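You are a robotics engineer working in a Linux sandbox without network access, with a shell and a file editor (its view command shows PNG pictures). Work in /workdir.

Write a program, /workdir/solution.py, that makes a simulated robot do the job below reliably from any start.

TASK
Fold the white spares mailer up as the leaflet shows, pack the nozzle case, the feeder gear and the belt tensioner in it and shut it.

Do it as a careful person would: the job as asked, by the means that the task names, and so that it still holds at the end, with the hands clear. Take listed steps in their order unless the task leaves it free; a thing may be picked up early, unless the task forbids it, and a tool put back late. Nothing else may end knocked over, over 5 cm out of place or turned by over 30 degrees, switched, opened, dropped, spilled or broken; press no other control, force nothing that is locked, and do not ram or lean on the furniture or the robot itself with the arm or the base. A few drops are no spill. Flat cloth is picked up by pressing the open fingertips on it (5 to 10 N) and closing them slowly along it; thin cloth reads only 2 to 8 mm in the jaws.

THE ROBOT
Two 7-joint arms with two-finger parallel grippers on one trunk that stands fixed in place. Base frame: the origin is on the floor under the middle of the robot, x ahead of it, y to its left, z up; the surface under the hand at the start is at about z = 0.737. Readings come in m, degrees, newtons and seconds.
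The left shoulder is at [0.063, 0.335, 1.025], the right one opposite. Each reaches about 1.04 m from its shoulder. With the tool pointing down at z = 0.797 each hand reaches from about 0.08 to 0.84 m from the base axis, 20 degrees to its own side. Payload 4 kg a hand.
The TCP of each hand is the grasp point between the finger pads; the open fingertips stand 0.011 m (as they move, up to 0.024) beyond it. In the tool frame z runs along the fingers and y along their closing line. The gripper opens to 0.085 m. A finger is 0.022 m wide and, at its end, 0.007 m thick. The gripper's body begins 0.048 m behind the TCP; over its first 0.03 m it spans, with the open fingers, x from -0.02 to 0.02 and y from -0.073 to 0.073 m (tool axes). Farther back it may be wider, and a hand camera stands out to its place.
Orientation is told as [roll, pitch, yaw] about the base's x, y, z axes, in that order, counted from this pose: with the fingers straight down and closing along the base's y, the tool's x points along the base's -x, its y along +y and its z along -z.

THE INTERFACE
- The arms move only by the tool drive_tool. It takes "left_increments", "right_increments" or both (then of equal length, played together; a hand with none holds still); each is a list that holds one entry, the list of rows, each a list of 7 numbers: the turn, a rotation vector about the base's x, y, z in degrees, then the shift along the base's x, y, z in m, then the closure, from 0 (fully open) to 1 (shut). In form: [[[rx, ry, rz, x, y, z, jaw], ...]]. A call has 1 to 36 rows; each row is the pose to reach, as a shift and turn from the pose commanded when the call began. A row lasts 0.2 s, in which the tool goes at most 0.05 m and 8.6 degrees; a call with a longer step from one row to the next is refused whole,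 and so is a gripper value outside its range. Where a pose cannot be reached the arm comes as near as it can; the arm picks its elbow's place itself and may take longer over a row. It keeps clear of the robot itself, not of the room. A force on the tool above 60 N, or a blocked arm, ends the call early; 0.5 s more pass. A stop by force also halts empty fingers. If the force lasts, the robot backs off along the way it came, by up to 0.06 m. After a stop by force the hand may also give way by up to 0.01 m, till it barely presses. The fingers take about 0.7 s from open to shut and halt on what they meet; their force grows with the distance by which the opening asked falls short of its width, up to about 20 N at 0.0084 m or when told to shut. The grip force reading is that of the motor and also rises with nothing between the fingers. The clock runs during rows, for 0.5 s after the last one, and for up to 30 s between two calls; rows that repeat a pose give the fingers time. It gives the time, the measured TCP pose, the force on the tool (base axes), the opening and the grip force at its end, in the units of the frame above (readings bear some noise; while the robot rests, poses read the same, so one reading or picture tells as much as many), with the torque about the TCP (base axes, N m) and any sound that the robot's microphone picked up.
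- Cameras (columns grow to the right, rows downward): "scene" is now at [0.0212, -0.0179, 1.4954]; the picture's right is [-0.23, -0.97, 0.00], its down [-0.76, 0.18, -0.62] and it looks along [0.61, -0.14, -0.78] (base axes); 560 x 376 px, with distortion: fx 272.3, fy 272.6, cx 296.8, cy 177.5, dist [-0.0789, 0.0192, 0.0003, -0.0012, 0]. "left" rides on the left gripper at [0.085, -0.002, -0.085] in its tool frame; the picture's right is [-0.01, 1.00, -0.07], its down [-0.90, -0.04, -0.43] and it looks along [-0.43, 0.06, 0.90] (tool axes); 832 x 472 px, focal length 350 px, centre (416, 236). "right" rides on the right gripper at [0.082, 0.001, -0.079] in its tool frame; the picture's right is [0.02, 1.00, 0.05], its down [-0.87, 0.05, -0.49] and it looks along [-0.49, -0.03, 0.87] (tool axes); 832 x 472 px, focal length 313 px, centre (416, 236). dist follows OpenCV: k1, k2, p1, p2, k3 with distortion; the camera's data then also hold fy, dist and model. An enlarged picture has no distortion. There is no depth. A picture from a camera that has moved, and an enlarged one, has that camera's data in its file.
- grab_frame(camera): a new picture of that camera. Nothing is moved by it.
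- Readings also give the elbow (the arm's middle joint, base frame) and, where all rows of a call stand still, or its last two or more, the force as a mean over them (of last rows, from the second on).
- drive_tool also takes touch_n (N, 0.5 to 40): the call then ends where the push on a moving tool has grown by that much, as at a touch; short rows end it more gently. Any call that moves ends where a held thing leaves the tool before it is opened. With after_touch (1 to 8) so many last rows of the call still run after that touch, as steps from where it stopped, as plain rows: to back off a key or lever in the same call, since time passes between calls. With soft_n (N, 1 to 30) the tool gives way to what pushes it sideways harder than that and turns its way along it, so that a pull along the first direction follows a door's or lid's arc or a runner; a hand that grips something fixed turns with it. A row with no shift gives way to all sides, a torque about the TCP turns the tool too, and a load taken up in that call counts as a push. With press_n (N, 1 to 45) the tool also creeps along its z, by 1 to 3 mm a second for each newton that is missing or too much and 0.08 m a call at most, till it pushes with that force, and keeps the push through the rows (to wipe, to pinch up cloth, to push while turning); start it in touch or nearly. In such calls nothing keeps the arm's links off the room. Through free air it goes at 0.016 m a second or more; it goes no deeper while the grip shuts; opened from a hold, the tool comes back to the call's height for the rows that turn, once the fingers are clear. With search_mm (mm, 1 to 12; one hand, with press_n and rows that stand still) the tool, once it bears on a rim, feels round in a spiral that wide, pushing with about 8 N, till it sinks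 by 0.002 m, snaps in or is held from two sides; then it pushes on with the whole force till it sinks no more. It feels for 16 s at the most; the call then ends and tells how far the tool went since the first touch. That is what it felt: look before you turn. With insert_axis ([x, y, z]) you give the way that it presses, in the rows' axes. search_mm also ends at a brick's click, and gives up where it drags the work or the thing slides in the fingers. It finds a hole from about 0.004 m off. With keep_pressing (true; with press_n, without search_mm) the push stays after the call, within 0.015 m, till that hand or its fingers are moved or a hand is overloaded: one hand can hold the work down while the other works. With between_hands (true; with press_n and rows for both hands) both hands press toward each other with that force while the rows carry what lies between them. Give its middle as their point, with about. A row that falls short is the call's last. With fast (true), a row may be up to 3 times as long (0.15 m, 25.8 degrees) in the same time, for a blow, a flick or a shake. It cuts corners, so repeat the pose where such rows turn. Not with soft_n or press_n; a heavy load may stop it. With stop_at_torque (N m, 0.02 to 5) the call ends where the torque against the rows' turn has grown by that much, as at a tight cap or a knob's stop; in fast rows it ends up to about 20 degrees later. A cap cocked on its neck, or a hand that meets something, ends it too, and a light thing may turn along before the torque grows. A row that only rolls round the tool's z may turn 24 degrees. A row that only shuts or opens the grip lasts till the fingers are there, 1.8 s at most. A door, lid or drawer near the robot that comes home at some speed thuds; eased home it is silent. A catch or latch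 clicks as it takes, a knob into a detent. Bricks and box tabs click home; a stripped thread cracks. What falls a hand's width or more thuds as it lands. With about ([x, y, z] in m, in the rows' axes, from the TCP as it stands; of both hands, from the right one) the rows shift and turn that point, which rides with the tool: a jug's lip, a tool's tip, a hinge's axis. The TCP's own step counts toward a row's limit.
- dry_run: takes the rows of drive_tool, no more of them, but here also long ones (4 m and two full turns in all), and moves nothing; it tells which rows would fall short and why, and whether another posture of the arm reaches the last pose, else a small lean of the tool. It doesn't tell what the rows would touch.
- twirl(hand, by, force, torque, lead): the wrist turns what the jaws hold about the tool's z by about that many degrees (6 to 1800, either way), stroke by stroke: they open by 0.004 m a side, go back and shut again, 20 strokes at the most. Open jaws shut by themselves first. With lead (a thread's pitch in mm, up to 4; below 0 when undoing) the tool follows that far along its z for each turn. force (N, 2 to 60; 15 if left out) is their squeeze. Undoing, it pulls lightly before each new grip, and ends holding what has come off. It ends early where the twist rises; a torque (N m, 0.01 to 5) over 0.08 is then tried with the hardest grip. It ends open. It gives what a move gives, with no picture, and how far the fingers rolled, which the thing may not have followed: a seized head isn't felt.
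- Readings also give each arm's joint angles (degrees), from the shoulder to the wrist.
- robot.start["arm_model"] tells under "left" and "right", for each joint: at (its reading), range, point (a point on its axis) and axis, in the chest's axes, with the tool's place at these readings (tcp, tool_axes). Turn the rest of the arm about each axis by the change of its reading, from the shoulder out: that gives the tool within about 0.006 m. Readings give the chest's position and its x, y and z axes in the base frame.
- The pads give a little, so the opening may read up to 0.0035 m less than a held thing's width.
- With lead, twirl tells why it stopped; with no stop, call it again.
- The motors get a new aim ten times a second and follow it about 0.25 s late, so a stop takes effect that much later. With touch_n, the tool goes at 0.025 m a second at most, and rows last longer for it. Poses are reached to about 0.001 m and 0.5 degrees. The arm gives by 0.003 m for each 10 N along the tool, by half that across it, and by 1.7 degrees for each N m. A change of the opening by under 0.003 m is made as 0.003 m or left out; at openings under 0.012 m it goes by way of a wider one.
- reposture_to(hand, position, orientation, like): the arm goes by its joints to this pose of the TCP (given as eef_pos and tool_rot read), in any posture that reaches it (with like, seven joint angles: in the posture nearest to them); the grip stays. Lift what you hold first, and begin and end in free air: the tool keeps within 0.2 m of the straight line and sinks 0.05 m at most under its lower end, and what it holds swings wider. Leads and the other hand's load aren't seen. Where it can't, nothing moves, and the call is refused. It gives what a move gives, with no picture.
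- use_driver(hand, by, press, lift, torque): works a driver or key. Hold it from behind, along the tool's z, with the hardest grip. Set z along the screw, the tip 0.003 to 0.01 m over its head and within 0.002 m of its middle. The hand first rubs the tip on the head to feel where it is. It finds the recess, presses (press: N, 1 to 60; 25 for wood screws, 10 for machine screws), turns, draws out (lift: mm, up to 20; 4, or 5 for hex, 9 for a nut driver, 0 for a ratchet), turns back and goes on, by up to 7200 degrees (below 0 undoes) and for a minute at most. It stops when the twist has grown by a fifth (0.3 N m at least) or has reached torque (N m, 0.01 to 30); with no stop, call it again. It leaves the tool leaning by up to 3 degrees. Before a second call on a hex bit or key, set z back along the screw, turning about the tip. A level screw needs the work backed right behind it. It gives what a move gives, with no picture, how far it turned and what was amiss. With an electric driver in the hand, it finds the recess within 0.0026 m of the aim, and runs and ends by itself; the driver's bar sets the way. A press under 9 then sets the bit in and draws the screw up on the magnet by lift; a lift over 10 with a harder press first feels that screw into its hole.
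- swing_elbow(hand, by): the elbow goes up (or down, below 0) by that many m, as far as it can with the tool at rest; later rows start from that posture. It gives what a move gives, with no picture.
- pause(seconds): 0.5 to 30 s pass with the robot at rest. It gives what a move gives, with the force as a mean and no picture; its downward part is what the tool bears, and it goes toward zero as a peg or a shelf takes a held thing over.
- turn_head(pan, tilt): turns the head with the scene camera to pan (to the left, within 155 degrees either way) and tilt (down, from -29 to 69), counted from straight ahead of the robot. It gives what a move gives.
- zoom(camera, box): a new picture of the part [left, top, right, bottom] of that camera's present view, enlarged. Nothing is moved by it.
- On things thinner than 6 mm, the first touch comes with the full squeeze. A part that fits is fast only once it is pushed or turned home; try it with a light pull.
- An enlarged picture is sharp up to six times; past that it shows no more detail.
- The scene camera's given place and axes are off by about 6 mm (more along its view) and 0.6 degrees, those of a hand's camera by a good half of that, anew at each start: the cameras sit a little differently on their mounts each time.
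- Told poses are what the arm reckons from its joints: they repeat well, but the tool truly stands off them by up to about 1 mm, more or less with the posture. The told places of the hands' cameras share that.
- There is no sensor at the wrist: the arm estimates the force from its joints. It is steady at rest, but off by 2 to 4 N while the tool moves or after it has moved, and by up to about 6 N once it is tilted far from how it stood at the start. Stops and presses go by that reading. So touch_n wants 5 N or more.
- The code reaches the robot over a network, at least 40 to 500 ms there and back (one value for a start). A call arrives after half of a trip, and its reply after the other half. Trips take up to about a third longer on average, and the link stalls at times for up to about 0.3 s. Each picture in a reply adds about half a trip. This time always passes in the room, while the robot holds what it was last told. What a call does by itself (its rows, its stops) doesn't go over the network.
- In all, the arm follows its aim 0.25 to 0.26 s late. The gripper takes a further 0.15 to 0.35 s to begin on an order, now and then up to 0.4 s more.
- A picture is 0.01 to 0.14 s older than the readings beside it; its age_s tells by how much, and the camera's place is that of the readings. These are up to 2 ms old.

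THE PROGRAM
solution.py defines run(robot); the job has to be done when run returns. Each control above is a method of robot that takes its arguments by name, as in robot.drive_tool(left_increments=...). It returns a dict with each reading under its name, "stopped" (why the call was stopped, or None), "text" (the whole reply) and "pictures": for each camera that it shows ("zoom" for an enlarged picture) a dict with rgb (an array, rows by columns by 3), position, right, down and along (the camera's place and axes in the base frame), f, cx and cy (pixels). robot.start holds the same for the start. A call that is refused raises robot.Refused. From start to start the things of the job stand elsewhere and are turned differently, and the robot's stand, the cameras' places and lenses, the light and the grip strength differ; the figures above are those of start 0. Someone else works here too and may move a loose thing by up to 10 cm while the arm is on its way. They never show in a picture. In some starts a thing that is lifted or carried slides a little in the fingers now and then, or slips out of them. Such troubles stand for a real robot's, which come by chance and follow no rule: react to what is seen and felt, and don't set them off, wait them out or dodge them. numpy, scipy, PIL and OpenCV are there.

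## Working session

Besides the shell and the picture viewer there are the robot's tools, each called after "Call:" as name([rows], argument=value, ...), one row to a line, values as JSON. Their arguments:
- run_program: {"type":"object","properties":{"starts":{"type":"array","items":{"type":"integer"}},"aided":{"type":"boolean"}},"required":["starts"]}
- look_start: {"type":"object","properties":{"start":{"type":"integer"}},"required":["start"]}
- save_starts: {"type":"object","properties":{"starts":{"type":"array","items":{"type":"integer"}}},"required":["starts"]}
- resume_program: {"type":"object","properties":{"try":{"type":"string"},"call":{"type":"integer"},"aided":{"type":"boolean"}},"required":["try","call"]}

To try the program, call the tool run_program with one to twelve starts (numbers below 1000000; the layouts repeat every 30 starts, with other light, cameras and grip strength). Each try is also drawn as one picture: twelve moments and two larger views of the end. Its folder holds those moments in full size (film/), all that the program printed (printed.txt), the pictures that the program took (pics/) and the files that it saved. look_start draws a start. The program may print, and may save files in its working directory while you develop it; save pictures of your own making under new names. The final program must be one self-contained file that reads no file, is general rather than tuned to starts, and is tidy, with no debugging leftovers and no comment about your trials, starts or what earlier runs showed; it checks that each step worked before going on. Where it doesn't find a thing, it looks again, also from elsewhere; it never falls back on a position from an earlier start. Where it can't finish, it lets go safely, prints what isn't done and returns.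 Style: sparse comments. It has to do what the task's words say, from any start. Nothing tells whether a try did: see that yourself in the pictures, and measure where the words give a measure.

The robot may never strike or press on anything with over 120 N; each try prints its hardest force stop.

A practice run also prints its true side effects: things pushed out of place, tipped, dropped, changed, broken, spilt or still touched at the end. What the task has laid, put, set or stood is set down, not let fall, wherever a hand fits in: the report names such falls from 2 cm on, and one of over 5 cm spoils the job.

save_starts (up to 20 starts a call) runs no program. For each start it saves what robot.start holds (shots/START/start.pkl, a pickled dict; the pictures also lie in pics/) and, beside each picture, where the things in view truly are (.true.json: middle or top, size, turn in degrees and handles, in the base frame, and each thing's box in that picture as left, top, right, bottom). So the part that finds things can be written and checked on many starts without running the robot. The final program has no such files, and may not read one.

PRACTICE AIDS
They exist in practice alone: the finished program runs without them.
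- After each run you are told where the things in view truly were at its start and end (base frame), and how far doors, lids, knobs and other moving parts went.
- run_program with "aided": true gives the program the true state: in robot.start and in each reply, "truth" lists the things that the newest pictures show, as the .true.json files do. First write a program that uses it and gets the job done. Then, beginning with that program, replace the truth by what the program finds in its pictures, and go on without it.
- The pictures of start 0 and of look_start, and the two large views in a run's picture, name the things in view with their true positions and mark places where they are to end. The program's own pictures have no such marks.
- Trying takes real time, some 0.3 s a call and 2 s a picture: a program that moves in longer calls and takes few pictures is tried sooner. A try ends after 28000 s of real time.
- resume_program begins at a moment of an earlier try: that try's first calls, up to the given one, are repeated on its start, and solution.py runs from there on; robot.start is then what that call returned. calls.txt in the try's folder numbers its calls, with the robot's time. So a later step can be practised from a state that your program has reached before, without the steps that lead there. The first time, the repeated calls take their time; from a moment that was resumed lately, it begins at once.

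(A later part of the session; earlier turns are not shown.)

```bash
cd /workdir && cat src/d_job.py
```

```text
# ---------------------------------------------------------------- planning

CORNER = np.array([145.0, 65.0, 0.0])  # where a fingertip fits between an ear and a side wall
WIDEST_SLANT = 70
PACKING_LEAN = 17
OVER_TRAY = [0, 0, 110, 0, -10, 270, 0]


def edge_at(edge, y):
    return edge.origin[0] - (y - edge.origin[1]) * np.tan(np.radians(edge.turn))


def overhanging_place(edge):
    """Where the blank lies square to the robot, with its front wall over the table's edge."""
    return Frame(edge_at(edge, 0) + 82 - 90 * abs(np.tan(np.radians(edge.turn))), 0, edge.origin[2])


def working_place(edge):
    x = max(edge_at(edge, 93) + 62, edge_at(edge, -93) + 62, edge_at(edge, 165) + 52, edge_at(edge, 0) + 80)
    return Frame(max(x, min(545, edge_at(edge, 0) + 120)), 0, edge.origin[2])


def plan_drag(blank, edge):
    """The corner for the right fingertip, the left one opposite, and the places the blank goes through."""
    goal, plans = overhanging_place(edge), []
    if abs(blank.origin[0] - goal.origin[0]) < 11 and abs(blank.origin[1]) < 20 and abs(wrap(blank.turn)) < 5:
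        return None

    def to_spare(frame, corner):
        return edge.from_base(frame.to_base([corner, -corner]))[:, 1].min() - 14

    for signs in itertools.product((1, -1), (1, -1), (0,)):
        corner, turn = CORNER * signs, wrap(blank.turn)
        slant = wrap(turn + np.degrees(np.arctan2(corner[1], corner[0])))
        if abs(slant) > WIDEST_SLANT + 4:
            continue
        way = [Frame(*blank.origin, turn)]
        for turn in np.linspace(turn, turn + np.clip(slant - turn, -WIDEST_SLANT, WIDEST_SLANT) - slant, 13):
            frame = Frame(np.interp(abs(turn), (0, 80), (goal.origin[0], edge_at(edge, 0) + 160)), *goal.origin[1:], turn)
            frame.origin[0] -= min(to_spare(frame, corner), to_spare(frame, corner * (1, -1, 0)) * (abs(turn) > 80), 0)
            way.append(frame)
        cost = abs(turn) + (way[-1].origin[0] - goal.origin[0]) / 10 - 20 * min(to_spare(blank, corner) + 6, 0)
        plans.append((cost + (slant / 45) ** 4, corner, way))
    return min(plans, key=lambda plan: plan[0])[1:]


def swept_points(blank, edge):
    """Points that the blank and the fingertips pass on the way to the table's edge."""
    points = np.vstack([MARKS[::6], [(170 * x, 85 * y, 0) for x in (-1, 1) for y in (-1, 1)]])
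    frames = [blank, working_place(edge)]
    for _ in range(4):
        way = (plan_drag(blank, edge) or (None, [blank, blank]))[1]
        frames += [Frame(*place, blank.turn) for place in np.linspace(way[0].origin, way[1].origin, 8)] + way
        blank = way[-1]
    return np.vstack([frame.to_base(points) for frame in frames])


# ---------------------------------------------------------------- fingertip poses for the folds

def under_front_wall(angle):
    (c, s), by = cs(angle), ramp(angle, 0, 30, 60, 90, 150)
    radius, off = by(66, 56, 52, 54, 57), by(16, 15, 12, 10, 6)
    return [55, -51.5 - radius * c - off * s, 1.5 + radius * s - off * c, 0, -by(34, 34, 34, 34, 32), 90, 0]


def behind_tuck(angle):
    (c, s), by = cs(angle), ramp(angle, 10, 30, 60, 95, 118)
    return [by(56, 56, 55, 54, 52), 51.5 + 192 * c + by(20, 20, 22, 19, 17) * s, 1.5 + 192 * s - by(22, 24, 22, 16, 12) * c,
            by(67, 69, 72, 68, 55), by(-22, -18, -5, 10, 16), by(160, 160, 165, 180, 180), 0]


def behind_lid(angle, radius=80):
    (c, s), by = cs(angle), ramp(angle, 118, 147)
    return touching([by(30, 20), 51.5 + radius * c, 1.5 + radius * s], [0, s, -c], by(40, 35), by(17, 0), 180)


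def at_front_ear(angle):
    c, s = cs(angle)
    return touching([90 + 33 * c, -51.5 + 33 * s, 28], [s, -c, 0], np.interp(angle, (90, 155), (25, 10)), -6, 270)


def at_back_ear(angle):
    (c, s), by = cs(angle), ramp(angle, 0, 45, 90, 120, 155)
    return touching([90 + 33 * c, by(52, 52, 54, 56, 57) - 33 * s, by(26, 24, 24, 24, 22)], [s, c, 0],
                    by(59, 56, 45, 30, 10), by(0, -10, -15, -17, -20), 270)


def beside(x, z, out, gap=0):
    """The pose that has the inner fingertip at this place by a side wall."""
    c, s = cs(out)
    return [x + gap / 2 * c, -8, z - gap / 2 * s, out, -3, 270, gap]


def under_side(angle):
    (c, s), radius = cs(angle), np.interp(angle, (10, 60), (129, 120))
    return beside(93 + radius * c + 10 * s, max(8, 1.5 + radius * s - 12 * c), np.interp(angle, (30, 90), (45, 30)))


def over_inner_wall(angle, out, gap, off=2):
    (c, s), (half_c, half_s) = cs(angle), cs(angle / 2)
    return beside(93 - 7 * half_s - 46 * s + off * c, 70.5 + 7 * half_c + 46 * c + off * s, out, gap)


def round_tuck(angle, gap=0):
    c, s = cs(angle - 4)
    return [52, 63 - 40 * s, 168.6 + 40 * c, 90, 0, angle - 4, gap]


def behind_wing(angle):
    c, s = cs(angle)
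    return [82.3 + 42 * c + 4 * s, 85 - 42 * s + 8 * c, 118, 70, 0, 180, 70]


def on_lid(angle, along, out=0):
    c, s = cs(angle)
    return np.array([50.3 - along * s + out * c, 70.5 + along * c + out * s])


def over_tuck(angle, gap):
    (c, s), lean = cs(angle), np.interp(angle, (25, 85), (13, 3))
    front = on_lid(0, 98.5) + (10 * max(c, 0) - 43 * s, 43 * c + 2 * s)
    return [0, *(front + np.array(cs(lean)) * gap / 2), 0, -lean, 0, gap]


def astride_lid(lid, tuck):
    """One fingertip on the lid, the other on the tuck flap."""
    c, s = cs(lid + tuck)
    front = on_lid(lid, 98.5) + (-43 * s - 1.5 * c, 43 * c - 1.5 * s)
    rear = on_lid(lid, np.interp(lid, (0, 60), (84, 53)), -1.5)
    y, z = rear - front
    return [0, *(front + rear) / 2, 0, -np.degrees(np.arctan2(z, y)), 0, np.hypot(y, z)]


def pressing_lid(angle, back=0):
    c, s = cs(back)
    return [0, *(on_lid(angle, 53, -1.5) + (-37.5 * c, 37.5 * s)), 0, back, 0, 75]


def above(pose):
    return [*pose[:2], 110, *pose[3:]]


def sweep(pose, start, end, step=10):
    return [pose(angle) for angle in np.linspace(start, end, int(abs(end - start) / step) + 2)]


# ---------------------------------------------------------------- the job

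class Job:
    def __init__(self, robot):
        self.robot, self.hands = robot, Hands(robot, Frame(620, 0, 737))
        self.eyes = Eyes(robot, self.hands)
        self.go, self.wait, self.state = self.hands.go, self.hands.wait, self.eyes.state
        self.spares, self.holder = {}, None

    def steps(self):
        return [("find the mailer", self.survey),
                ("make room", self.make_room),
                ("bring the blank to the table's edge", self.square_up),
                ("fold up the front wall", self.fold_front),
                ("fold up the back wall", self.fold_back),
                ("fold in the right ears", lambda: self.fold_ears(RIGHT)),
                ("fold in the left ears", lambda: self.fold_ears(LEFT)),
                ("lock the left side wall", lambda: self.fold_side(LEFT)),
                ("lock the right side wall", lambda: self.fold_side(RIGHT)),
                ("pack the spares", self.pack),
                ("fold the tuck flap", self.fold_tuck),
                ("fold in the right wing", lambda: self.fold_wing(RIGHT)),
                ("fold in the left wing", lambda: self.fold_wing(LEFT)),
                ("shut the lid", self.shut)]

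    def look(self, *hands, **expected):
        """Looks with the scene camera and these hands' cameras; gives the angles of the creases named."""
        self.state.update(expected)
        self.eyes.look(*expected, hands=hands)
        return [self.state[name] for name in expected]

    def both(self, *points, step=35):
        self.hands.move({h: points for h in NAME}, step)

    def square_frame(self):
        self.hands.frame = Frame(560, 0, self.state["z"])

    def stand_back(self):
        self.square_frame()
        self.both(dict(z=150), [450, -270, 220, 0, 0, 90, 0], step=45)
        for h in NAME:
            self.hands.unwind(h)

    def park(self, h, camera):
        pose = self.hands.pose(h)
        self.go(h, dict(z=max(pose[2], 110)), [250, -40, 170, 15, 0, np.clip(camera, 0, 250), 0])
        self.hands.unwind(h)

    # ------------------------------------------------------------ getting ready

    def survey(self):
        for h in NAME:
            self.hands.reposture(h, [450, -330, 240, 0, 0, 90])
        self.both(dict(gap=0))
        for tilt in (50, 56, 44):
            self.hands.note(self.robot.turn_head(pan=0, tilt=tilt))
            if self.eyes.find_blank(300):
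                self.feel_table()
                if self.eyes.calibrate(self.views_of_blank()):
                    return
                self.stand_back()
        raise Trouble("the flat blank can't be made out")

    def feel_table(self):
        self.hands.frame = Frame(*self.eyes.mailer().origin)
        h = RIGHT if self.state["y"] < 0 else LEFT
        self.go(h, [0, -15, 150, 0, -15, 0], z=22)
        self.state["z"] += self.hands.feel_down(h, -20) - 2 * HALF_CARD - 1
        self.go(h, z=120)

    def views_of_blank(self):
        self.hands.frame = Frame(min(self.state["x"], 630), self.state["y"] * 0.7, self.state["z"])
        views = []
        for pose in ([130, -100, 150, 0, 0, 240], [130, 50, 170, 0, 0, 120], [200, -20, 170, 0, 0, 10]):
            self.both(pose)
            views += [self.eyes.view(NAME[h]) for h in NAME]
        self.stand_back()
        return [*views, self.eyes.whole_mailer()]

    def find_spares(self, names):
        self.stand_back()
        view = self.eyes.close_up(self.eyes.edge.to_base([(x, y, 0) for x in (-560, 560) for y in (0, 420)]))
        found = {name: self.eyes.spare(name, view) for name in names}
        for x, h in itertools.product((380, 200), NAME):
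            if not all(found.values()):
                self.go(h, [x, 100, 300, 0, 0, 90])
                view = self.eyes.view(NAME[h])
                found = {name: spare or self.eyes.spare(name, view) for name, spare in found.items()}
                self.stand_back()
        if not all(found.values()):
            raise Trouble("can't find the " + " or the ".join(name for name in names if not found[name]))
        self.spares.update(found)

    def grip_for(self, name, for_packing):
        """The cost of the best grip on a spare, its hand and its pose."""
        spare, frame, grips = self.spares[name], self.hands.frame, []
        x, y, _ = frame.from_base(spare.origin)
        h = RIGHT if x > 0 else LEFT
        turns = range(0, 360, 30 if name == "feeder gear" else 180 if for_packing else 90)
        for turn, lean in itertools.product(turns, (PACKING_LEAN,) if for_packing else (0, 12, -12, 22, -22, 32, -32)):
            width = spare.length if turn % 180 else spare.width
            (c, s), gap = cs(spare.turn - frame.turn + turn), min(width + 26, 85)
            pose = mirrored([x, y, 3 + 11 * cs(abs(lean))[1], lean * c, lean * s, spare.turn - frame.turn + turn, gap], h)
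            pose[5] = wrap(pose[5], -56)
            fingers = Frame(*spare.origin, spare.turn + turn).to_base(
                [(u, side * (gap / 2 + v), 0) for u in (-11, 0, 11) for v in (0, 15) for side in (-1, 1)])
            room = min((abs(other.from_base(fingers)[:, :2]) - (other.length / 2, other.width / 2)).max(1).min()
                       for other in self.spares.values() if other is not spare)
            if -40 < pose[5] < 275:
                grips.append((abs(lean) + width / 2 + abs(pose[5] - 150) / 40 + 10 * max(4 - room, 0), h, pose))
        for cost, h, pose in sorted(grips, key=lambda grip: grip[0]):
            if self.hands.reaches(h, pose) and self.hands.reaches(h, above(pose)):
                return cost, h, pose
        return None

    def pick(self, name, for_packing):
        """Takes a spare and gives the hand and its pose, or None if it got nothing."""
        h, settled = None, False
        for _ in range(4):
            grip = self.grip_for(name, for_packing)
            if grip is None or h == -grip[1]:
                return None
            _, h, pose = grip
            self.go(h, above(pose), step=45)
            if settled:
                break
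            before = self.spares[name]
            if not self.sight(h, name):
                return None
            settled = np.linalg.norm(self.spares[name].origin - before.origin) < 15
        else:
            return None
        self.go(h, z=32)
        if self.hands.move({h: [pose]}, step=5, touch_n=14):
            self.go(h, dict(gap=0), dict(gap=0))
            if self.holds_spare(h):
                return h, pose
        self.go(h, dict(gap=pose[6]), z=110)
        return None

    def holds_spare(self, h):
        return self.hands.width(h) > 10

    def set_down(self, h, z):
        self.go(h, z=z + 24)
        self.hands.move({h: [dict(z=z)]}, step=3, touch_n=9)
        self.go(h, gap=min(self.hands.width(h) + 7, 85))
        self.go(h, z=45)

    def in_the_way(self, place, swept):
        return abs(place[1]) < 330 or np.linalg.norm(swept[:, :2] - place[:2], axis=1).min() < 55

    def set_aside(self, name, swept):
        taken = self.pick(name, False)
        if not taken:
            return
        (h, pose), edge = taken, self.eyes.edge
        others = [spare.origin for other, spare in self.spares.items() if other != name]

        def cost(spot):
            crowded = np.interp(np.linalg.norm(others - spot, axis=1).min(), (0, 85, 115), (9000, 240, 0))
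            swept_over = max(68 - np.linalg.norm(swept[:, :2] - spot[:2], axis=1).min(), 0)
            far_out = max(abs(edge.from_base(spot)[0]) - 540, 0) + max(spot[0] - 720, 0) / 5
            return np.hypot(spot[0] - 600, 2 * (abs(spot[1]) - 345)) + crowded + 30 * (swept_over + far_out)

        spots = [np.array([edge_at(edge, y) + depth, y, edge.origin[2]])
                 for y in -h * np.arange(345, 540, 15) for depth in range(65, 330, 15)]
        x, y, _ = self.hands.frame.from_base(min(spots, key=cost))
        self.go(h, dict(z=40), [h * x, y])
        self.set_down(h, pose[2] + 0.5)

    def make_room(self):
        for _ in range(8):
            self.find_spares(SPARES)
            self.look()
            self.square_frame()
            swept = swept_points(self.eyes.mailer(), self.eyes.edge)
            names = [name for name in SPARES if self.in_the_way(self.spares[name].origin, swept)]
            if not names:
                return
            self.set_aside(min(names, key=lambda name: (self.grip_for(name, False) or [np.inf])[0]), swept)
        raise Trouble("the spares can't be got out of the way")

    def in_corner(self, h, frame, corner, z):
        """The pose with the shut fingertips at this corner of the blank, leaning as reach demands."""
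        place = frame.to_base(h * corner)
        toward = (self.hands.arms[h].points[0] - place) * (1, 1, 0)
        lean = np.degrees(np.arcsin(np.clip((np.linalg.norm(toward) - 700) / 334, 0, 1))) * unit(toward) @ frame.axes
        camera = 90 * np.sign(corner[0])
        lowest = (SHUT_FINGERS @ attitude(*lean[:2], camera).T)[:, 2].min()
        pose = mirrored([*(h * corner[:2]), z - lowest, *lean[:2], camera, 0], h)
        return self.hands.pose(h, self.hands.tool_pose(h, pose, frame))

    def square_up(self):
        for _ in range(7):
            plan = plan_drag(self.eyes.mailer(), self.eyes.edge)
            if plan is None:
                return
            corner, way = plan
            wide = corner * (1.05, 1.08, 0)
            self.square_frame()
            self.hands.move({h: [self.in_corner(h, way[0], wide, 50)] for h in NAME})
            self.look()
            self.square_frame()
            if np.linalg.norm(self.eyes.mailer().to_base(corner) - way[0].to_base(corner)) > 3:
                continue
            self.hands.move({h: [self.in_corner(h, way[0], wide, z) for z in (10, 4, -1)]
                             + [self.in_corner(h, frame, corner, -1.5) for frame in way] for h in NAME}, step=15)
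            self.hands.move({h: [self.in_corner(h, way[-1], wide, z) for z in (3, 50)] for h in NAME})
            self.eyes.expect_at(way[-1])
            self.look()
        raise Trouble("the blank doesn't come to the table's edge")

    # ------------------------------------------------------------ holding the mailer

    def hold(self, h, x=52):
        """Pinches the front wall with this hand."""
        if self.holder == h:
            return
        self.let_go()
        self.go(h, [x + 10, -57, 110, 8, 0, 0, 56])
        self.look(h)
        self.go(h, [x, -51.5 - 40 * cs(self.state["front wall"])[0], 80], dict(z=35), dict(y=-51.5, gap=0), z=34)
        self.holder, self.state["front wall"] = h, 90
        if not 1 < self.hands.width(h) < 6:
            raise Trouble("the front wall isn't between the fingers")
        self.look()

    def let_go(self, camera=250):
        h, self.holder = self.holder, None
        if h:
            self.go(h, gap=50)
            self.park(h, camera)

    def press(self, h, *way):
        self.go(h, *way, z=20)
        self.go(h, z=-8, step=8)

    # ------------------------------------------------------------ the tray

    def fold_front(self):
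        self.hands.move({RIGHT: [[130, -110, 70, 0, -10, 90, 0]], LEFT: [[35, 15, 60, 0, 8, 90, 85]]})
        for overbend in (150, 155, 160):
            self.look(LEFT)
            self.press(LEFT, [35, 15])
            below = under_front_wall(0)
            self.go(RIGHT, [55, -138, 25, *below[3:]], dict(z=below[2] - 8), dict(y=below[1]))
            self.go(RIGHT, *sweep(under_front_wall, 0, overbend, 8))
            self.wait(6)
            self.go(RIGHT, *sweep(under_front_wall, overbend, 50, 13), [55, -105, 90], [150, -105, 110, 0, -10])
            self.go(LEFT, z=100)
            if self.look(LEFT, **{"front wall": 82})[0] > 72:
                self.go(RIGHT, [220, -80, 150, 0, 0])
                self.hands.unwind(RIGHT)
                return
        raise Trouble("the front wall doesn't stay up")

    def get_under_lid(self):
        """Tilts the blank by its front wall, and lays it down again with its tuck flap on the right hand."""
        self.park(RIGHT, 160)
        self.hold(LEFT, 35)
        grip, self.hands.frame = self.hands.pose(LEFT), working_place(self.eyes.edge)
        self.go(LEFT, dict(z=38), [*grip[:2], 38, *grip[3:]], step=12)
        self.go(RIGHT, [220, 160, 120, 60, -20, 160], [190, 218, 26, 67, -22, 160])
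        self.go(LEFT, z=136, out=28, step=15)
        self.go(RIGHT, behind_tuck(14))
        self.go(LEFT, z=36, out=9, step=15)
        self.go(LEFT, gap=50)
        self.holder = None
        self.press(LEFT, dict(z=110), [15, -30, 110, 0, -17, 270, 85], [15, 4, 30])
        self.eyes.expect_at(self.hands.frame)
        self.state["front wall"] = 82

    def fold_back(self):
        for _ in range(3):
            self.get_under_lid()
            self.go(RIGHT, *sweep(behind_tuck, 14, 95), step=20)
            self.wait(2)
            self.go(RIGHT, *sweep(behind_tuck, 95, 34, 20), x=150, y=205)
            self.go(LEFT, dict(z=110, y=-30), [175, -10, 110, 20, 0, 90, 70], [175, 0, 80, 22, 0, 0])
            if self.look(LEFT, **{"back wall": 41})[0] > 25:
                break
        else:
            raise Trouble("the back wall doesn't come up")
        for overbend in (150, 155, 160):
            self.press(LEFT, [160, 0, 30])
            self.go(RIGHT, *sweep(behind_tuck, self.state["back wall"] - 4, 118), step=25)
            self.go(RIGHT, behind_lid(119, 180), behind_lid(120), step=20)
            self.go(RIGHT, *sweep(behind_lid, 120, overbend), step=6)
            self.wait(5)
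            self.go(RIGHT, behind_lid(135), behind_lid(120), behind_lid(119, 180), step=20)
            self.go(RIGHT, *sweep(behind_tuck, 118, 65), x=190)
            self.go(LEFT, dict(z=30), [175, -10, 110])
            if self.look(LEFT, **{"back wall": 82, "right wing": 4})[0] > 74:
                return self.park(RIGHT, 250)
        raise Trouble("the back wall doesn't stay up")

    def fold_ears(self, h):
        self.hold(-h)
        for name, at_ear, way in (("back ear", at_back_ear, ([175, 0, 40, 59, 0, 270, 0], [175, 82, 27])),
                                  ("front ear", at_front_ear, ([150, -85, 110, 25, -6, 270, 0],))):
            for overbend in (160, 166, 172):
                self.go(h, *way, *sweep(at_ear, -15, overbend, 8))
                self.wait(5)
                self.go(h, *sweep(at_ear, overbend, 65, 20), dict(x=170, z=60), [200, 0, 110, 25, 0])
                if self.look(h, -h, **{f"{NAME[h]} {name}": 88})[0] > 80:
                    break
            else:
                raise Trouble(f"the {NAME[h]} {name} doesn't stay in")

    def right_back_wall(self, h):
        for overbend in (106, 114, 120):
            if self.state["back wall"] < 80:
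                start = self.state["back wall"] - 10
                self.go(h, [190, 0, 120, 40, 0, 250, 0], [190, *behind_tuck(start)[1:]], behind_tuck(start))
                self.go(h, *sweep(behind_tuck, start, overbend), step=15)
                self.wait(1)
                self.go(h, *sweep(behind_tuck, overbend, 72), step=15)
                self.go(h, dict(x=190), [200, 0, 120, 40, 0, 250])
                self.look(**{"back wall": 82})

    def fold_side(self, h):
        self.hold(-h)
        self.right_back_wall(h)
        grip = self.hands.pose(-h)
        self.go(h, beside(265, 60, 45), beside(265, 8, 45))
        self.go(-h, grip + (5, 0, 14, 9, 0, 0, 0), step=5)
        self.go(h, beside(222, 8, 45))
        self.go(-h, grip, step=5)
        self.go(h, *sweep(under_side, 10, 90), step=12)
        self.go(h, over_inner_wall(15, 25, 0, 9))
        self.go(h, over_inner_wall(15, 25, 75, 9), step=6)
        self.go(h, *(over_inner_wall(angle, 21, 75, 9 - angle / 16) for angle in range(28, 101, 12)), step=8)
        self.go(h, *(over_inner_wall(*point) for point in
                     ((105, 14, 56), (120, 9, 50), (135, 5, 42), (150, 2, 34), (165, 0, 23))), step=3)
        self.go(h, [86.5, 22, 27, 0, -33, 270, 18], step=3)
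        self.hands.clicked = False
        for depth in (3, -2, -6):  # the palm bears on the wall's top and drives the tab into its slot
            self.go(h, x=88, z=13, gap=18, step=2)
            self.go(h, dict(x=89, gap=13), dict(x=89.5, gap=0), gap=0)
            self.go(h, z=depth + 4, step=1.5)
            self.go(h, dict(gap=16), z=depth, step=1)
            if self.hands.clicked:
                break
        self.go(h, dict(gap=30), x=94, out=-5, step=1)
        self.go(h, dict(z=40), z=100, y=-20)
        self.state.update({f"{NAME[h]} {name}": 90 for name in ("top", "inner")})
        if not self.hands.clicked or self.look(h, **{NAME[h] + " outer": 90})[0] < 80:
            raise Trouble(f"the {NAME[h]} side wall hasn't locked")
        self.park(h, 0)

    # ------------------------------------------------------------ packing

    def lies_at(self, name):
        """A spare's place in the mailer's frame, and its extent from side to side."""
        spare, frame = self.spares[name], self.eyes.mailer()
        c, s = np.abs(cs(spare.turn - frame.turn))
        extent = spare.length + 3 if name == "feeder gear" else c * spare.length + s * spare.width
        return *frame.from_base(spare.origin)[:2], extent

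    def sight(self, h, name):
        spare = self.eyes.spare(name, self.eyes.view(NAME[h]))
        self.spares[name] = spare or self.spares[name]
        return spare

    def is_packed(self, name):
        x, y, _ = self.lies_at(name)
        return abs(x) < 85 and abs(y) < 50

    def drag_clear(self, h, name):
        """Draws a spare that lies close by a side wall out into the open."""
        x, y, _ = self.lies_at(name)
        self.go(h, [260, y, 110, 28, -4, 0, 85], dict(z=45), x=abs(x) + 30)
        self.sight(h, name)
        x, y, _ = self.lies_at(name)
        x = max(abs(x) - 3, 109)
        self.go(h, [x + 12, y, 35])
        if self.hands.move({h: [[x, y, 10]]}, step=3, touch_n=12):
            self.go(h, dict(gap=0), dict(gap=0))
            self.go(h, [260, -15, 12], step=12)
        self.go(h, gap=85)
        self.go(h, x=260, z=80)

    def stow(self, name, x, y):
        """Sets a spare down in the tray; gives its place and width if it stayed in the fingers till then."""
        taken, placed = self.pick(name, True), None
        if not taken:
            return None
        h, pose = taken
        self.go(h, dict(z=40), [250, -18, 40, 0, -PACKING_LEAN, 270])
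        if not self.holds_spare(h):
            return None
        self.look()
        self.go(h, dict(z=95), dict(x=h * x), y=y)
        if self.holds_spare(h):
            placed = x, y, self.hands.width(h)
            self.set_down(h, pose[2] + 3.5)
        self.go(h, OVER_TRAY)
        self.sight(h, name)
        return placed

    def push_aside(self, h, x, y, width, limit):
        """Pushes a spare in the tray toward the nearer side wall, till its far side is at the limit."""
        outward, by = h * np.sign(x), ramp(y, -4, 24)
        self.go(h, [outward * (abs(x) - width / 2 - 15), by(-13, 22), 45, 0, -by(5, PACKING_LEAN)])
        if self.hands.move({h: [dict(z=11)]}, step=4, touch_n=12):
            self.go(h, x=outward * (limit - width - 12.5), step=10)
        self.go(h, x=0, z=50)

    def put_in(self, name, place, limit=0):
        """Gets a spare into the tray, and gives the side on which it ends."""
        for _ in range(6):
            self.find_spares([name])
            self.look()
            x, placed = self.lies_at(name)[0], None
            h = RIGHT if x > 0 else LEFT
            if self.is_packed(name):
                self.go(h, [250, *OVER_TRAY[1:]], OVER_TRAY)
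                self.sight(h, name)
            elif abs(x) < 215:
                self.drag_clear(h, name)
            elif self.grip_for(name, True):
                placed = self.stow(name, *place)
            else:
                self.set_aside(name, Shape(self.state).marks)
            x, y, width = placed or self.lies_at(name)
            if self.is_packed(name) and abs(x) + width / 2 < limit - 6:
                self.push_aside(h, x, y, width, limit)
            if self.hands.pose(h)[0] < 100:
                self.park(h, 135)
            if self.is_packed(name):
                return np.sign(x)
        raise Trouble(f"the {name} isn't in the mailer")

    def pack(self):
        """The spares lie side by side, clear of where the lid's wings and its tuck flap come down."""
        self.let_go(135)
        side = self.put_in("feeder gear", (12, 23), 74)
        self.put_in("nozzle case", (-15 * side, -4), 69)
        self.put_in("belt tensioner", (3 * side, -3))

    # ------------------------------------------------------------ the lid

    def fold_tuck(self):
        self.hold(LEFT)
        for overbend in (112, 120):
            self.go(RIGHT, [250, 20, 200, 50, 0, 0, 60], [160, 68, 208, 90, 0, -4], x=52)
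            self.go(RIGHT, round_tuck(0), round_tuck(0))
            self.go(RIGHT, *sweep(round_tuck, 0, overbend, 8))
            self.wait(1)
            self.go(RIGHT, *sweep(round_tuck, overbend, 62, 16))
            self.go(RIGHT, gap=40)
            self.go(RIGHT, dict(x=200), [215, 20, 170, 60, 0, 180, 85])
            if self.look(RIGHT, tuck=58)[0] > 30:
                return
        raise Trouble("the tuck flap isn't bent")

    def fold_wing(self, h):
        self.hold(-h, 52 if h == RIGHT else 25)
        for gap in (15, 10, 6):
            self.go(h, [200, 60, 160, 70, 0, 180, 70], [170, 130, 118], x=124)
            self.go(h, *sweep(behind_wing, 0, 90, 16), step=12)
            self.go(h, dict(x=72, y=35, gap=52), dict(x=50, y=36, gap=44), step=4)
            self.go(h, y=57.5 - gap / 2, gap=gap, step=2)
            self.wait(5)
            self.go(h, y=36, gap=44, step=4)
            self.go(h, dict(x=75, gap=52), dict(x=150), step=10)
            self.park(h, 0)
            self.state["back wall"] = 88
            if self.look(h, **{NAME[h] + " wing": 94})[0] > 89:
                return
        raise Trouble(f"the {NAME[h]} wing doesn't stay in")

    def shut(self):
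        self.let_go(0)
        self.look(LEFT, RIGHT)
        self.go(LEFT, [130, -10, 110, 20, 0, 0, 56], [98, -4, 85])
        self.go(LEFT, z=63, step=4)
        self.go(RIGHT, [150, -60, 240, 10, -10, 0, 70], [0, 70, 250, 10, -16], over_tuck(25, 70))
        self.go(RIGHT, over_tuck(45, 70), over_tuck(65, 70), over_tuck(85, 64), astride_lid(5, 106), step=6)
        self.go(RIGHT, *(astride_lid(*angles) for angles in
                         ((12, 104), (20, 104), (30, 107), (40, 112), (48, 115), (54, 115), (61, 114))), step=3)
        self.go(RIGHT, pressing_lid(62, -8), step=2)
        self.go(RIGHT, *sweep(pressing_lid, 70, 91, 6), step=3)
        self.wait(3)
        self.go(RIGHT, z=110, step=8)
        self.go(RIGHT, [30, -85, 100, 0, -10, 0, 0], z=54)
        self.go(RIGHT, y=-62, step=3)
        self.go(RIGHT, y=-85)
        self.go(LEFT, z=110)
        for h in NAME:
            self.park(h, 90)
        self.state.update({"tuck": 90, "left wing": 92, "right wing": 92})
        if self.look(LEFT, RIGHT, lid=90)[0] < 85:
            raise Trouble("the lid doesn't stay shut")

    def give_up(self):
        for h in NAME:
            try:
                pose = self.hands.pose(h)
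                self.go(h, gap=max(pose[6], 30))
                self.go(h, z=max(pose[2], 260), step=15)
            except (Trouble, self.robot.Refused):
                print(f"The {NAME[h]} hand could not be drawn back.")


def work(job):
    steps = job.steps()
    for i, (_, step) in enumerate(steps):
        try:
            step()
        except (Trouble, job.robot.Refused) as trouble:
            job.give_up()
            print(f"Stopped: {trouble}. Not done: " + "; ".join(name for name, _ in steps[i:]) + ".")
            return
    print("The mailer is folded, packed and shut.")


def run(robot):
    work(Job(robot))
```

```bash
cd /workdir && cat src/a_geom.py src/b_move.py
```

```text
"""Fold the spares mailer, pack the three spares in it and shut it.

Lengths are in mm and angles in degrees. In the mailer's frame the origin lies on the table under
the middle of its floor, x runs to its right side wall and y to its lid.
"""
import itertools

import cv2
import numpy as np
from scipy.spatial.transform import Rotation

RIGHT, LEFT = 1, -1
NAME = {RIGHT: "right", LEFT: "left"}
UP = np.array([0.0, 0.0, 1.0])


class Trouble(Exception):
    """A step did not go as planned."""


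def cs(angle):
    return np.cos(np.radians(angle)), np.sin(np.radians(angle))


def wrap(angle, low=-180):
    return (angle - low) % 360 + low


def unit(v):
    v = np.asarray(v, float)
    return v / np.maximum(np.linalg.norm(v, axis=-1, keepdims=True), 1e-9)


def rotation(vector):
    return Rotation.from_rotvec(np.radians(vector)).as_matrix()


def rotvec(matrix):
    return np.degrees(Rotation.from_matrix(matrix).as_rotvec())


def ramp(x, *knots):
    """Gives a function that interpolates, at x, the values that it is handed for the knots."""
    return lambda *values: np.interp(x, knots, values)


class Frame:
    """A frame on the table; unturned, its y points away from the robot."""

    def __init__(self, x, y, z, turn=0.0):
        self.origin, self.turn = np.array([x, y, z], float), turn
        self.axes = rotation(UP * (turn - 90))

    def to_base(self, p):
        return np.asarray(p, float) @ self.axes.T + self.origin

    def from_base(self, p):
        return (np.asarray(p, float) - self.origin) @ self.axes


# ---------------------------------------------------------------- the mailer's cut

HALF_CARD = 1.5
PLACE = ("x", "y", "z", "turn")


def rectangle(x0, x1, y0, y1):
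    return [(x0, y0), (x1, y0), (x1, y1), (x0, y1)]


def cut_pattern():
    """For each panel: parent, a point on its crease, the way away from the crease, outline."""
    tuck = [(77, 219), (77, 260), (71, 275), (55, 281.5)]
    ear = [(90, 54.5), (132, 54.5), (136, 58.5), (136, 101.5), (112, 116), (90, 117.5)]
    inner = [(169, -48.6), (234.4, -45.5), (234.4, 45.5), (169, 48.6)]
    wing = [(82.3, 123), (110, 137), (130, 157), (141, 178), (141, 191.5), (82.3, 212.5)]
    panels = {
        "floor": (None, (0, 0), (0, 0), rectangle(-93, 93, -51.5, 51.5)),
        "front wall": ("floor", (0, -51.5), (0, -1), rectangle(-90, 90, -119.5, -51.5)),
        "back wall": ("floor", (0, 51.5), (0, 1), rectangle(-90, 90, 51.5, 120.5)),
        "lid": ("back wall", (0, 120.5), (0, 1), rectangle(-82.3, 82.3, 120.5, 219)),
        "tuck": ("lid", (0, 219), (0, 1), tuck + [(-x, y) for x, y in tuck[::-1]]),
    }
    for h, side in NAME.items():
        for name, parent, crease, outline, flip in (
                ("front ear", "front wall", 90, ear, -1),
                ("back ear", "back wall", 90, ear, 1),
                ("outer", "floor", 93, rectangle(93, 162, -52.5, 52.5), 1),
                ("top", side + " outer", 162, rectangle(162, 169, -50, 50), 1),
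                ("inner", side + " top", 169, inner, 1),
                ("wing", "lid", 82.3, wing, 1)):
            outline = [(h * x, flip * y) for x, y in outline][::h * flip]
            panels[f"{side} {name}"] = (parent, (h * crease, 0), (h, 0), outline)
    return panels


PANELS = cut_pattern()


def panel_poses(angles):
    """Rotations and shifts that take the panels from the flat cut to the folded mailer."""
    poses = {None: (np.eye(3), UP * HALF_CARD)}
    folds = rotation([np.array([y, -x, 0]) * angles[name] for name, (_, _, (x, y), _) in PANELS.items()])
    for fold, (name, (parent, crease, _, _)) in zip(folds, PANELS.items()):
        pivot = np.array([*crease, 0.0])
        turn, shift = poses[parent]
        poses[name] = turn @ fold, shift + turn @ (pivot - fold @ pivot)
    return tuple(np.array([poses[name][i] for name in PANELS]) for i in (0, 1))


def panel_solids():
    """The planes that bound each panel (normal, offset, whether cut), and points along its edges."""
    outlines = [np.array(panel[3], np.float32) for panel in PANELS.values()]
    planes, marks = np.zeros((len(PANELS), 10, 5)), []
    planes[:], planes[:, -1] = (0, 0, 1, HALF_CARD, 0), (0, 0, -1, HALF_CARD, 0)
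    for i, outline in enumerate(outlines):
        for j, (a, b) in enumerate(zip(outline, np.roll(outline, -1, 0))):
            along, count = unit(b - a), int(np.linalg.norm(b - a) / 8)
            out = np.array([along[1], -along[0]])
            cut = all(cv2.pointPolygonTest(other, (a + b + out) / 2, False) < 0 for other in outlines)
            planes[i, j] = *out, 0, out @ a, cut
            marks += [(i, *(a + (b - a) * (k + 0.5) / count), z, *along, 0)
                      for k in range(count) for z in (-HALF_CARD, HALF_CARD)]
    marks = np.array(marks)
    return planes, marks[:, 0].astype(int), marks[:, 1:4], marks[:, 4:]


PLANES, MARK_PANEL, MARKS, MARK_ALONG = panel_solids()


class Shape:
    """The mailer in the base frame, for a state that holds its place and its creases' angles."""

    def __init__(self, state):
        frame = Frame(*(state[key] for key in PLACE))
        turns, shifts = panel_poses(state)
        self.turns, self.shifts = frame.axes @ turns, frame.to_base(shifts)
        self.marks = np.einsum("nij,nj->ni", self.turns[MARK_PANEL], MARKS) + self.shifts[MARK_PANEL]
        self.along = np.einsum("nij,nj->ni", self.turns[MARK_PANEL], MARK_ALONG)

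    def looks_white(self, eye, points):
        """Whether the rays from the eye through the points first meet a face of the card."""
        rays = (points - eye).reshape(-1, 3).T.astype(np.float32)
        nearest, white = np.full(rays.shape[1], np.inf), np.zeros(rays.shape[1], bool)
        for planes, turn, shift in zip(PLANES, self.turns, self.shifts):
            normals = (planes[:, :3] @ turn.T).astype(np.float32)
            slope = normals @ rays + 1e-9
            depth = (planes[:, 3] - normals @ (eye - shift)).astype(np.float32)[:, None] / slope
            entries = np.where(slope < 0, depth, 0)
            entry = entries.max(0)
            met = (entry < np.where(slope > 0, depth, np.inf).min(0)) & (entry < nearest)
            nearest[met], white[met] = entry[met], planes[entries[:, met].argmax(0), 4] == 0
        return white.reshape(points.shape[:-1])
# ---------------------------------------------------------------- arms and hands

DOWNWARD = np.diag([-1.0, 1.0, -1.0])
POSE = ("x", "y", "z", "out", "back", "camera", "gap")
SHUT_FINGERS = np.array([(x, s * y, z) for x in (-11, 11) for s in (-1, 1)
                         for y, z in ((5, 0), (12.5, -7), (12.5, -22))])


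def tip_length(gap):
    """How far the fingertips stand beyond the TCP at this opening."""
    return np.sqrt(57.15 ** 2 - (gap / 2 - 5.48) ** 2) - 32.89


def attitude(out, back, camera):
    return rotation([-back, out, 0]) @ rotation(UP * (camera - 180)) @ DOWNWARD


def mirrored(pose, h):
    pose = np.array(pose, float)
    if h == LEFT:
        pose[[0, 3, 5]] = -pose[0], -pose[3], 180 - pose[5]
    return pose


def touching(point, normal, *lean):
    """The pose in which shut fingers lie against a card that has this middle point and normal."""
    normal = np.array(normal, float)
    stand_off = HALF_CARD - (SHUT_FINGERS @ attitude(*lean).T @ normal).min()
    return [*(point + normal * stand_off), *lean, 0]


class Arm:
    def __init__(self, start, h):
        model = start["arm_model"][NAME[h]]
        chest, origin = np.array(start["chest axes"]), np.array(start["chest position"])
        self.zero, self.limits = np.array(model["at"]), np.array(model["range"])
        self.points = (model["point"] @ chest + origin) * 1000
        self.axes = unit(model["axis"]) @ chest
        self.tcp = (model["tcp"] @ chest + origin) * 1000
        self.tool = (model["tool_axes"] @ chest).T

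    def forward(self, joints):
        turn, shift, points, axes = np.eye(3), np.zeros(3), [], []
        steps = rotation(self.axes * (joints - self.zero)[:, None])
        for point, axis, step in zip(self.points, self.axes, steps):
            points.append(turn @ point + shift)
            axes.append(turn @ axis)
            turn, shift = turn @ step, shift + turn @ (point - step @ point)
        return turn @ self.tcp + shift, turn @ self.tool, np.array(points), np.array(axes)

    def posture(self, tcp, tool):
        """Elbow-up joint angles for a pose, and whether they reach it with room to spare."""
        rest, weight = np.array([0, 40, 0, 75, 0, 60, 0.0]), np.array([0, .06, .3, .06, .15, .15, .03])
        joints, wrist = rest.copy(), tcp - 310 * tool[:, 2] - self.points[0]
        joints[0] = np.degrees(np.arctan2(wrist[1], wrist[0])) * self.axes[0, 2]
        _, turn, _, axes = self.forward(joints)
        joints[6] = np.degrees(np.arctan2(np.cross(turn[:, 0], tool[:, 0]) @ axes[6], turn[:, 0] @ tool[:, 0]))
        for i in range(50):
            place, turn, points, axes = self.forward(joints)
            error = np.r_[tcp - place, 300 * np.radians(rotvec(tool @ turn.T))]
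            jacobian = np.vstack([np.cross(axes, place - points).T, 300 * axes.T])
            inverse = jacobian.T @ np.linalg.inv(jacobian @ jacobian.T + 100 * np.eye(6))
            step = np.degrees(inverse @ error)
            if i < 42:
                step += (np.eye(7) - inverse @ jacobian) @ (weight * (rest - joints))
            joints = np.clip(wrap(joints + step * 15 / max(15, abs(step).max())), *self.limits.T)
        return joints, np.linalg.norm(error) < 1 and joints[3] > 25 and abs(joints[6]) < 160


class Hands:
    """Moves the hands through poses given in a frame on the table.

    A pose is the place of the fingertips, the hand's lean outward and backward, the side that its
    camera faces (0 outward, 90 away from the robot) and the gap. The left hand's are mirrored in x.
    """

    def __init__(self, robot, frame):
        self.robot, self.frame, self.now = robot, frame, dict(robot.start)
        self.arms = {h: Arm(robot.start, h) for h in NAME}
        self.aim = {h: self.measured(h) for h in NAME}
        self.gap = {h: min(85, self.width(h)) for h in NAME}
        self.offset = {h: np.zeros(3) for h in NAME}
        self.clicked = False

    def note(self, reply):
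        self.now.update(reply)
        self.clicked |= "click" in str(reply.get("heard"))
        return reply

    def measured(self, h):
        turn = Rotation.from_euler("xyz", self.now[NAME[h] + "_tool_rot"], degrees=True)
        return np.array(self.now[NAME[h] + "_eef_pos"]) * 1000, turn.as_matrix() @ DOWNWARD

    def width(self, h):
        return self.now[NAME[h] + "_width"] * 1000

    def joints(self, h):
        return np.array(self.now[NAME[h] + "_joint angles"])

    def tool_pose(self, h, pose, frame=None):
        pose, frame = mirrored(pose, h), frame or self.frame
        tool = frame.axes @ attitude(*pose[3:6])
        return frame.to_base(pose[:3]) - self.offset[h] - tool[:, 2] * tip_length(pose[6]), tool

    def pose(self, h, tool_pose=None):
        tcp, tool = tool_pose or self.aim[h]
        tip = self.frame.from_base(tcp + self.offset[h] + tool[:, 2] * tip_length(self.gap[h]))
        tool = self.frame.axes.T @ tool
        out, back = unit(-tool[:2, 2]) * np.degrees(np.arccos(np.clip(-tool[2, 2], -1, 1)))
        side = rotation([back, -out, 0]) @ tool[:, 0]
        pose = mirrored([*tip, out, back, np.degrees(np.arctan2(side[1], side[0])), self.gap[h]], h)
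        pose[5] = wrap(pose[5], -56)
        return pose

    def reaches(self, h, pose):
        return self.arms[h].posture(*self.tool_pose(h, pose))[1]

    def rows(self, ways, step):
        """Fills in rows between way points: whole poses, their first values, or dicts of changes."""
        rows = {h: [self.pose(h)] for h in ways}
        for points in zip(*ways.values()):
            goals, count = {}, 1
            for h, point in zip(ways, points):
                changes = point if isinstance(point, dict) else dict(zip(POSE, point))
                goals[h] = np.array([changes.get(key, old) for key, old in zip(POSE, rows[h][-1])])
                d = goals[h] - rows[h][-1]
                count = max(count, np.linalg.norm(d[:3]) / step, (np.hypot(*d[3:5]) + abs(d[5])) / 8)
            for h in ways:
                rows[h].extend(np.linspace(rows[h][-1], goals[h], int(np.ceil(count)) + 1)[1:])
        return {h: poses[1:] for h, poses in rows.items()}

    def move(self, ways, step=35, **options):
        rows = self.rows(ways, step)
        while any(rows.values()):
            increments = {}
            for h, poses in rows.items():
                (start, facing), listed = self.aim[h], []
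                for pose in poses[:36]:
                    tcp, tool = self.aim[h] = self.tool_pose(h, pose)
                    self.gap[h] = float(np.clip(pose[6], 0, 85))
                    listed.append(np.r_[rotvec(tool @ facing.T), (tcp - start) / 1000, 1 - self.gap[h] / 85].tolist())
                increments[NAME[h] + "_increments"] = [listed]
            reply = self.note(self.robot.drive_tool(**increments, **options))
            stopped, done = reply["stopped"] or ("out of reach" if "out of reach" in reply["text"] else ""), 36
            if stopped:
                self.aim.update({h: self.measured(h) for h in ways})
                if "as was asked" in stopped:
                    return False
                if "left the tool" not in stopped:
                    raise Trouble("a move ended early: " + stopped)
                told = reply["text"].partition("stopped in row ")[2].split()
                done = int(told[0]) - 1 if told else 0
            rows = {h: poses[done:] for h, poses in rows.items()}
        return True

    def go(self, h, *points, step=35, **changes):
        self.move({h: [*points, changes] if changes else points}, step)

    def wait(self, seconds):
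        self.note(self.robot.pause(seconds=seconds))

    def feel_down(self, h, lowest):
        """Lowers the hand till it touches, and gives the height of its fingertips."""
        if self.move({h: [dict(z=lowest)]}, step=1.2, touch_n=7):
            raise Trouble("felt nothing where the table should be")
        self.wait(0.5)
        return self.pose(h, self.measured(h))[2]

    def reposture(self, h, pose):
        tcp, tool = self.tool_pose(h, [*pose[:6], self.gap[h]])
        angles = Rotation.from_matrix(tool @ DOWNWARD).as_euler("xyz", degrees=True)
        self.note(self.robot.reposture_to(hand=NAME[h], position=(tcp / 1000).tolist(), orientation=angles.tolist(),
                                          like=self.arms[h].posture(tcp, tool)[0].tolist()))
        self.aim[h] = tcp, tool

    def unwind(self, h):
        """In free air: restores the usual posture where the wrist has flipped."""
        joints = self.joints(h)
        if abs(joints[2]) > 60 or abs(joints[4]) > 80 or joints[5] < 0:
            self.reposture(h, self.pose(h))
        elif np.linalg.norm(self.measured(h)[0] - self.aim[h][0]) > 1.5:
            self.aim[h] = self.measured(h)

    def bodies(self):
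        """Balls (x, y, z, radius) that cover both arms."""
        balls = []
        for h in NAME:
            points = self.arms[h].forward(self.joints(h))[2]
            (tcp, tool), half = self.measured(h), self.width(h) / 2
            chain = [points[1], points[3], points[5], tcp - 125 * tool[:, 2]]
            balls += [[*p, 58] for a, b in zip(chain, chain[1:]) for p in np.linspace(a, b, 9)]
            parts = [(80, 0, -100, 36), (50, 0, -150, 50), (-42, 0, -100, 28), (0, 0, -75, 45)]
            for s in (-1, 1):
                parts += [(0, s * 50, -55, 30), (0, s * (half + 15), -18, 22), (0, s * (half + 5), 8, 17)]
            balls += [[*(tcp + tool @ part[:3]), part[3]] for part in parts]
        return np.array(balls)
```

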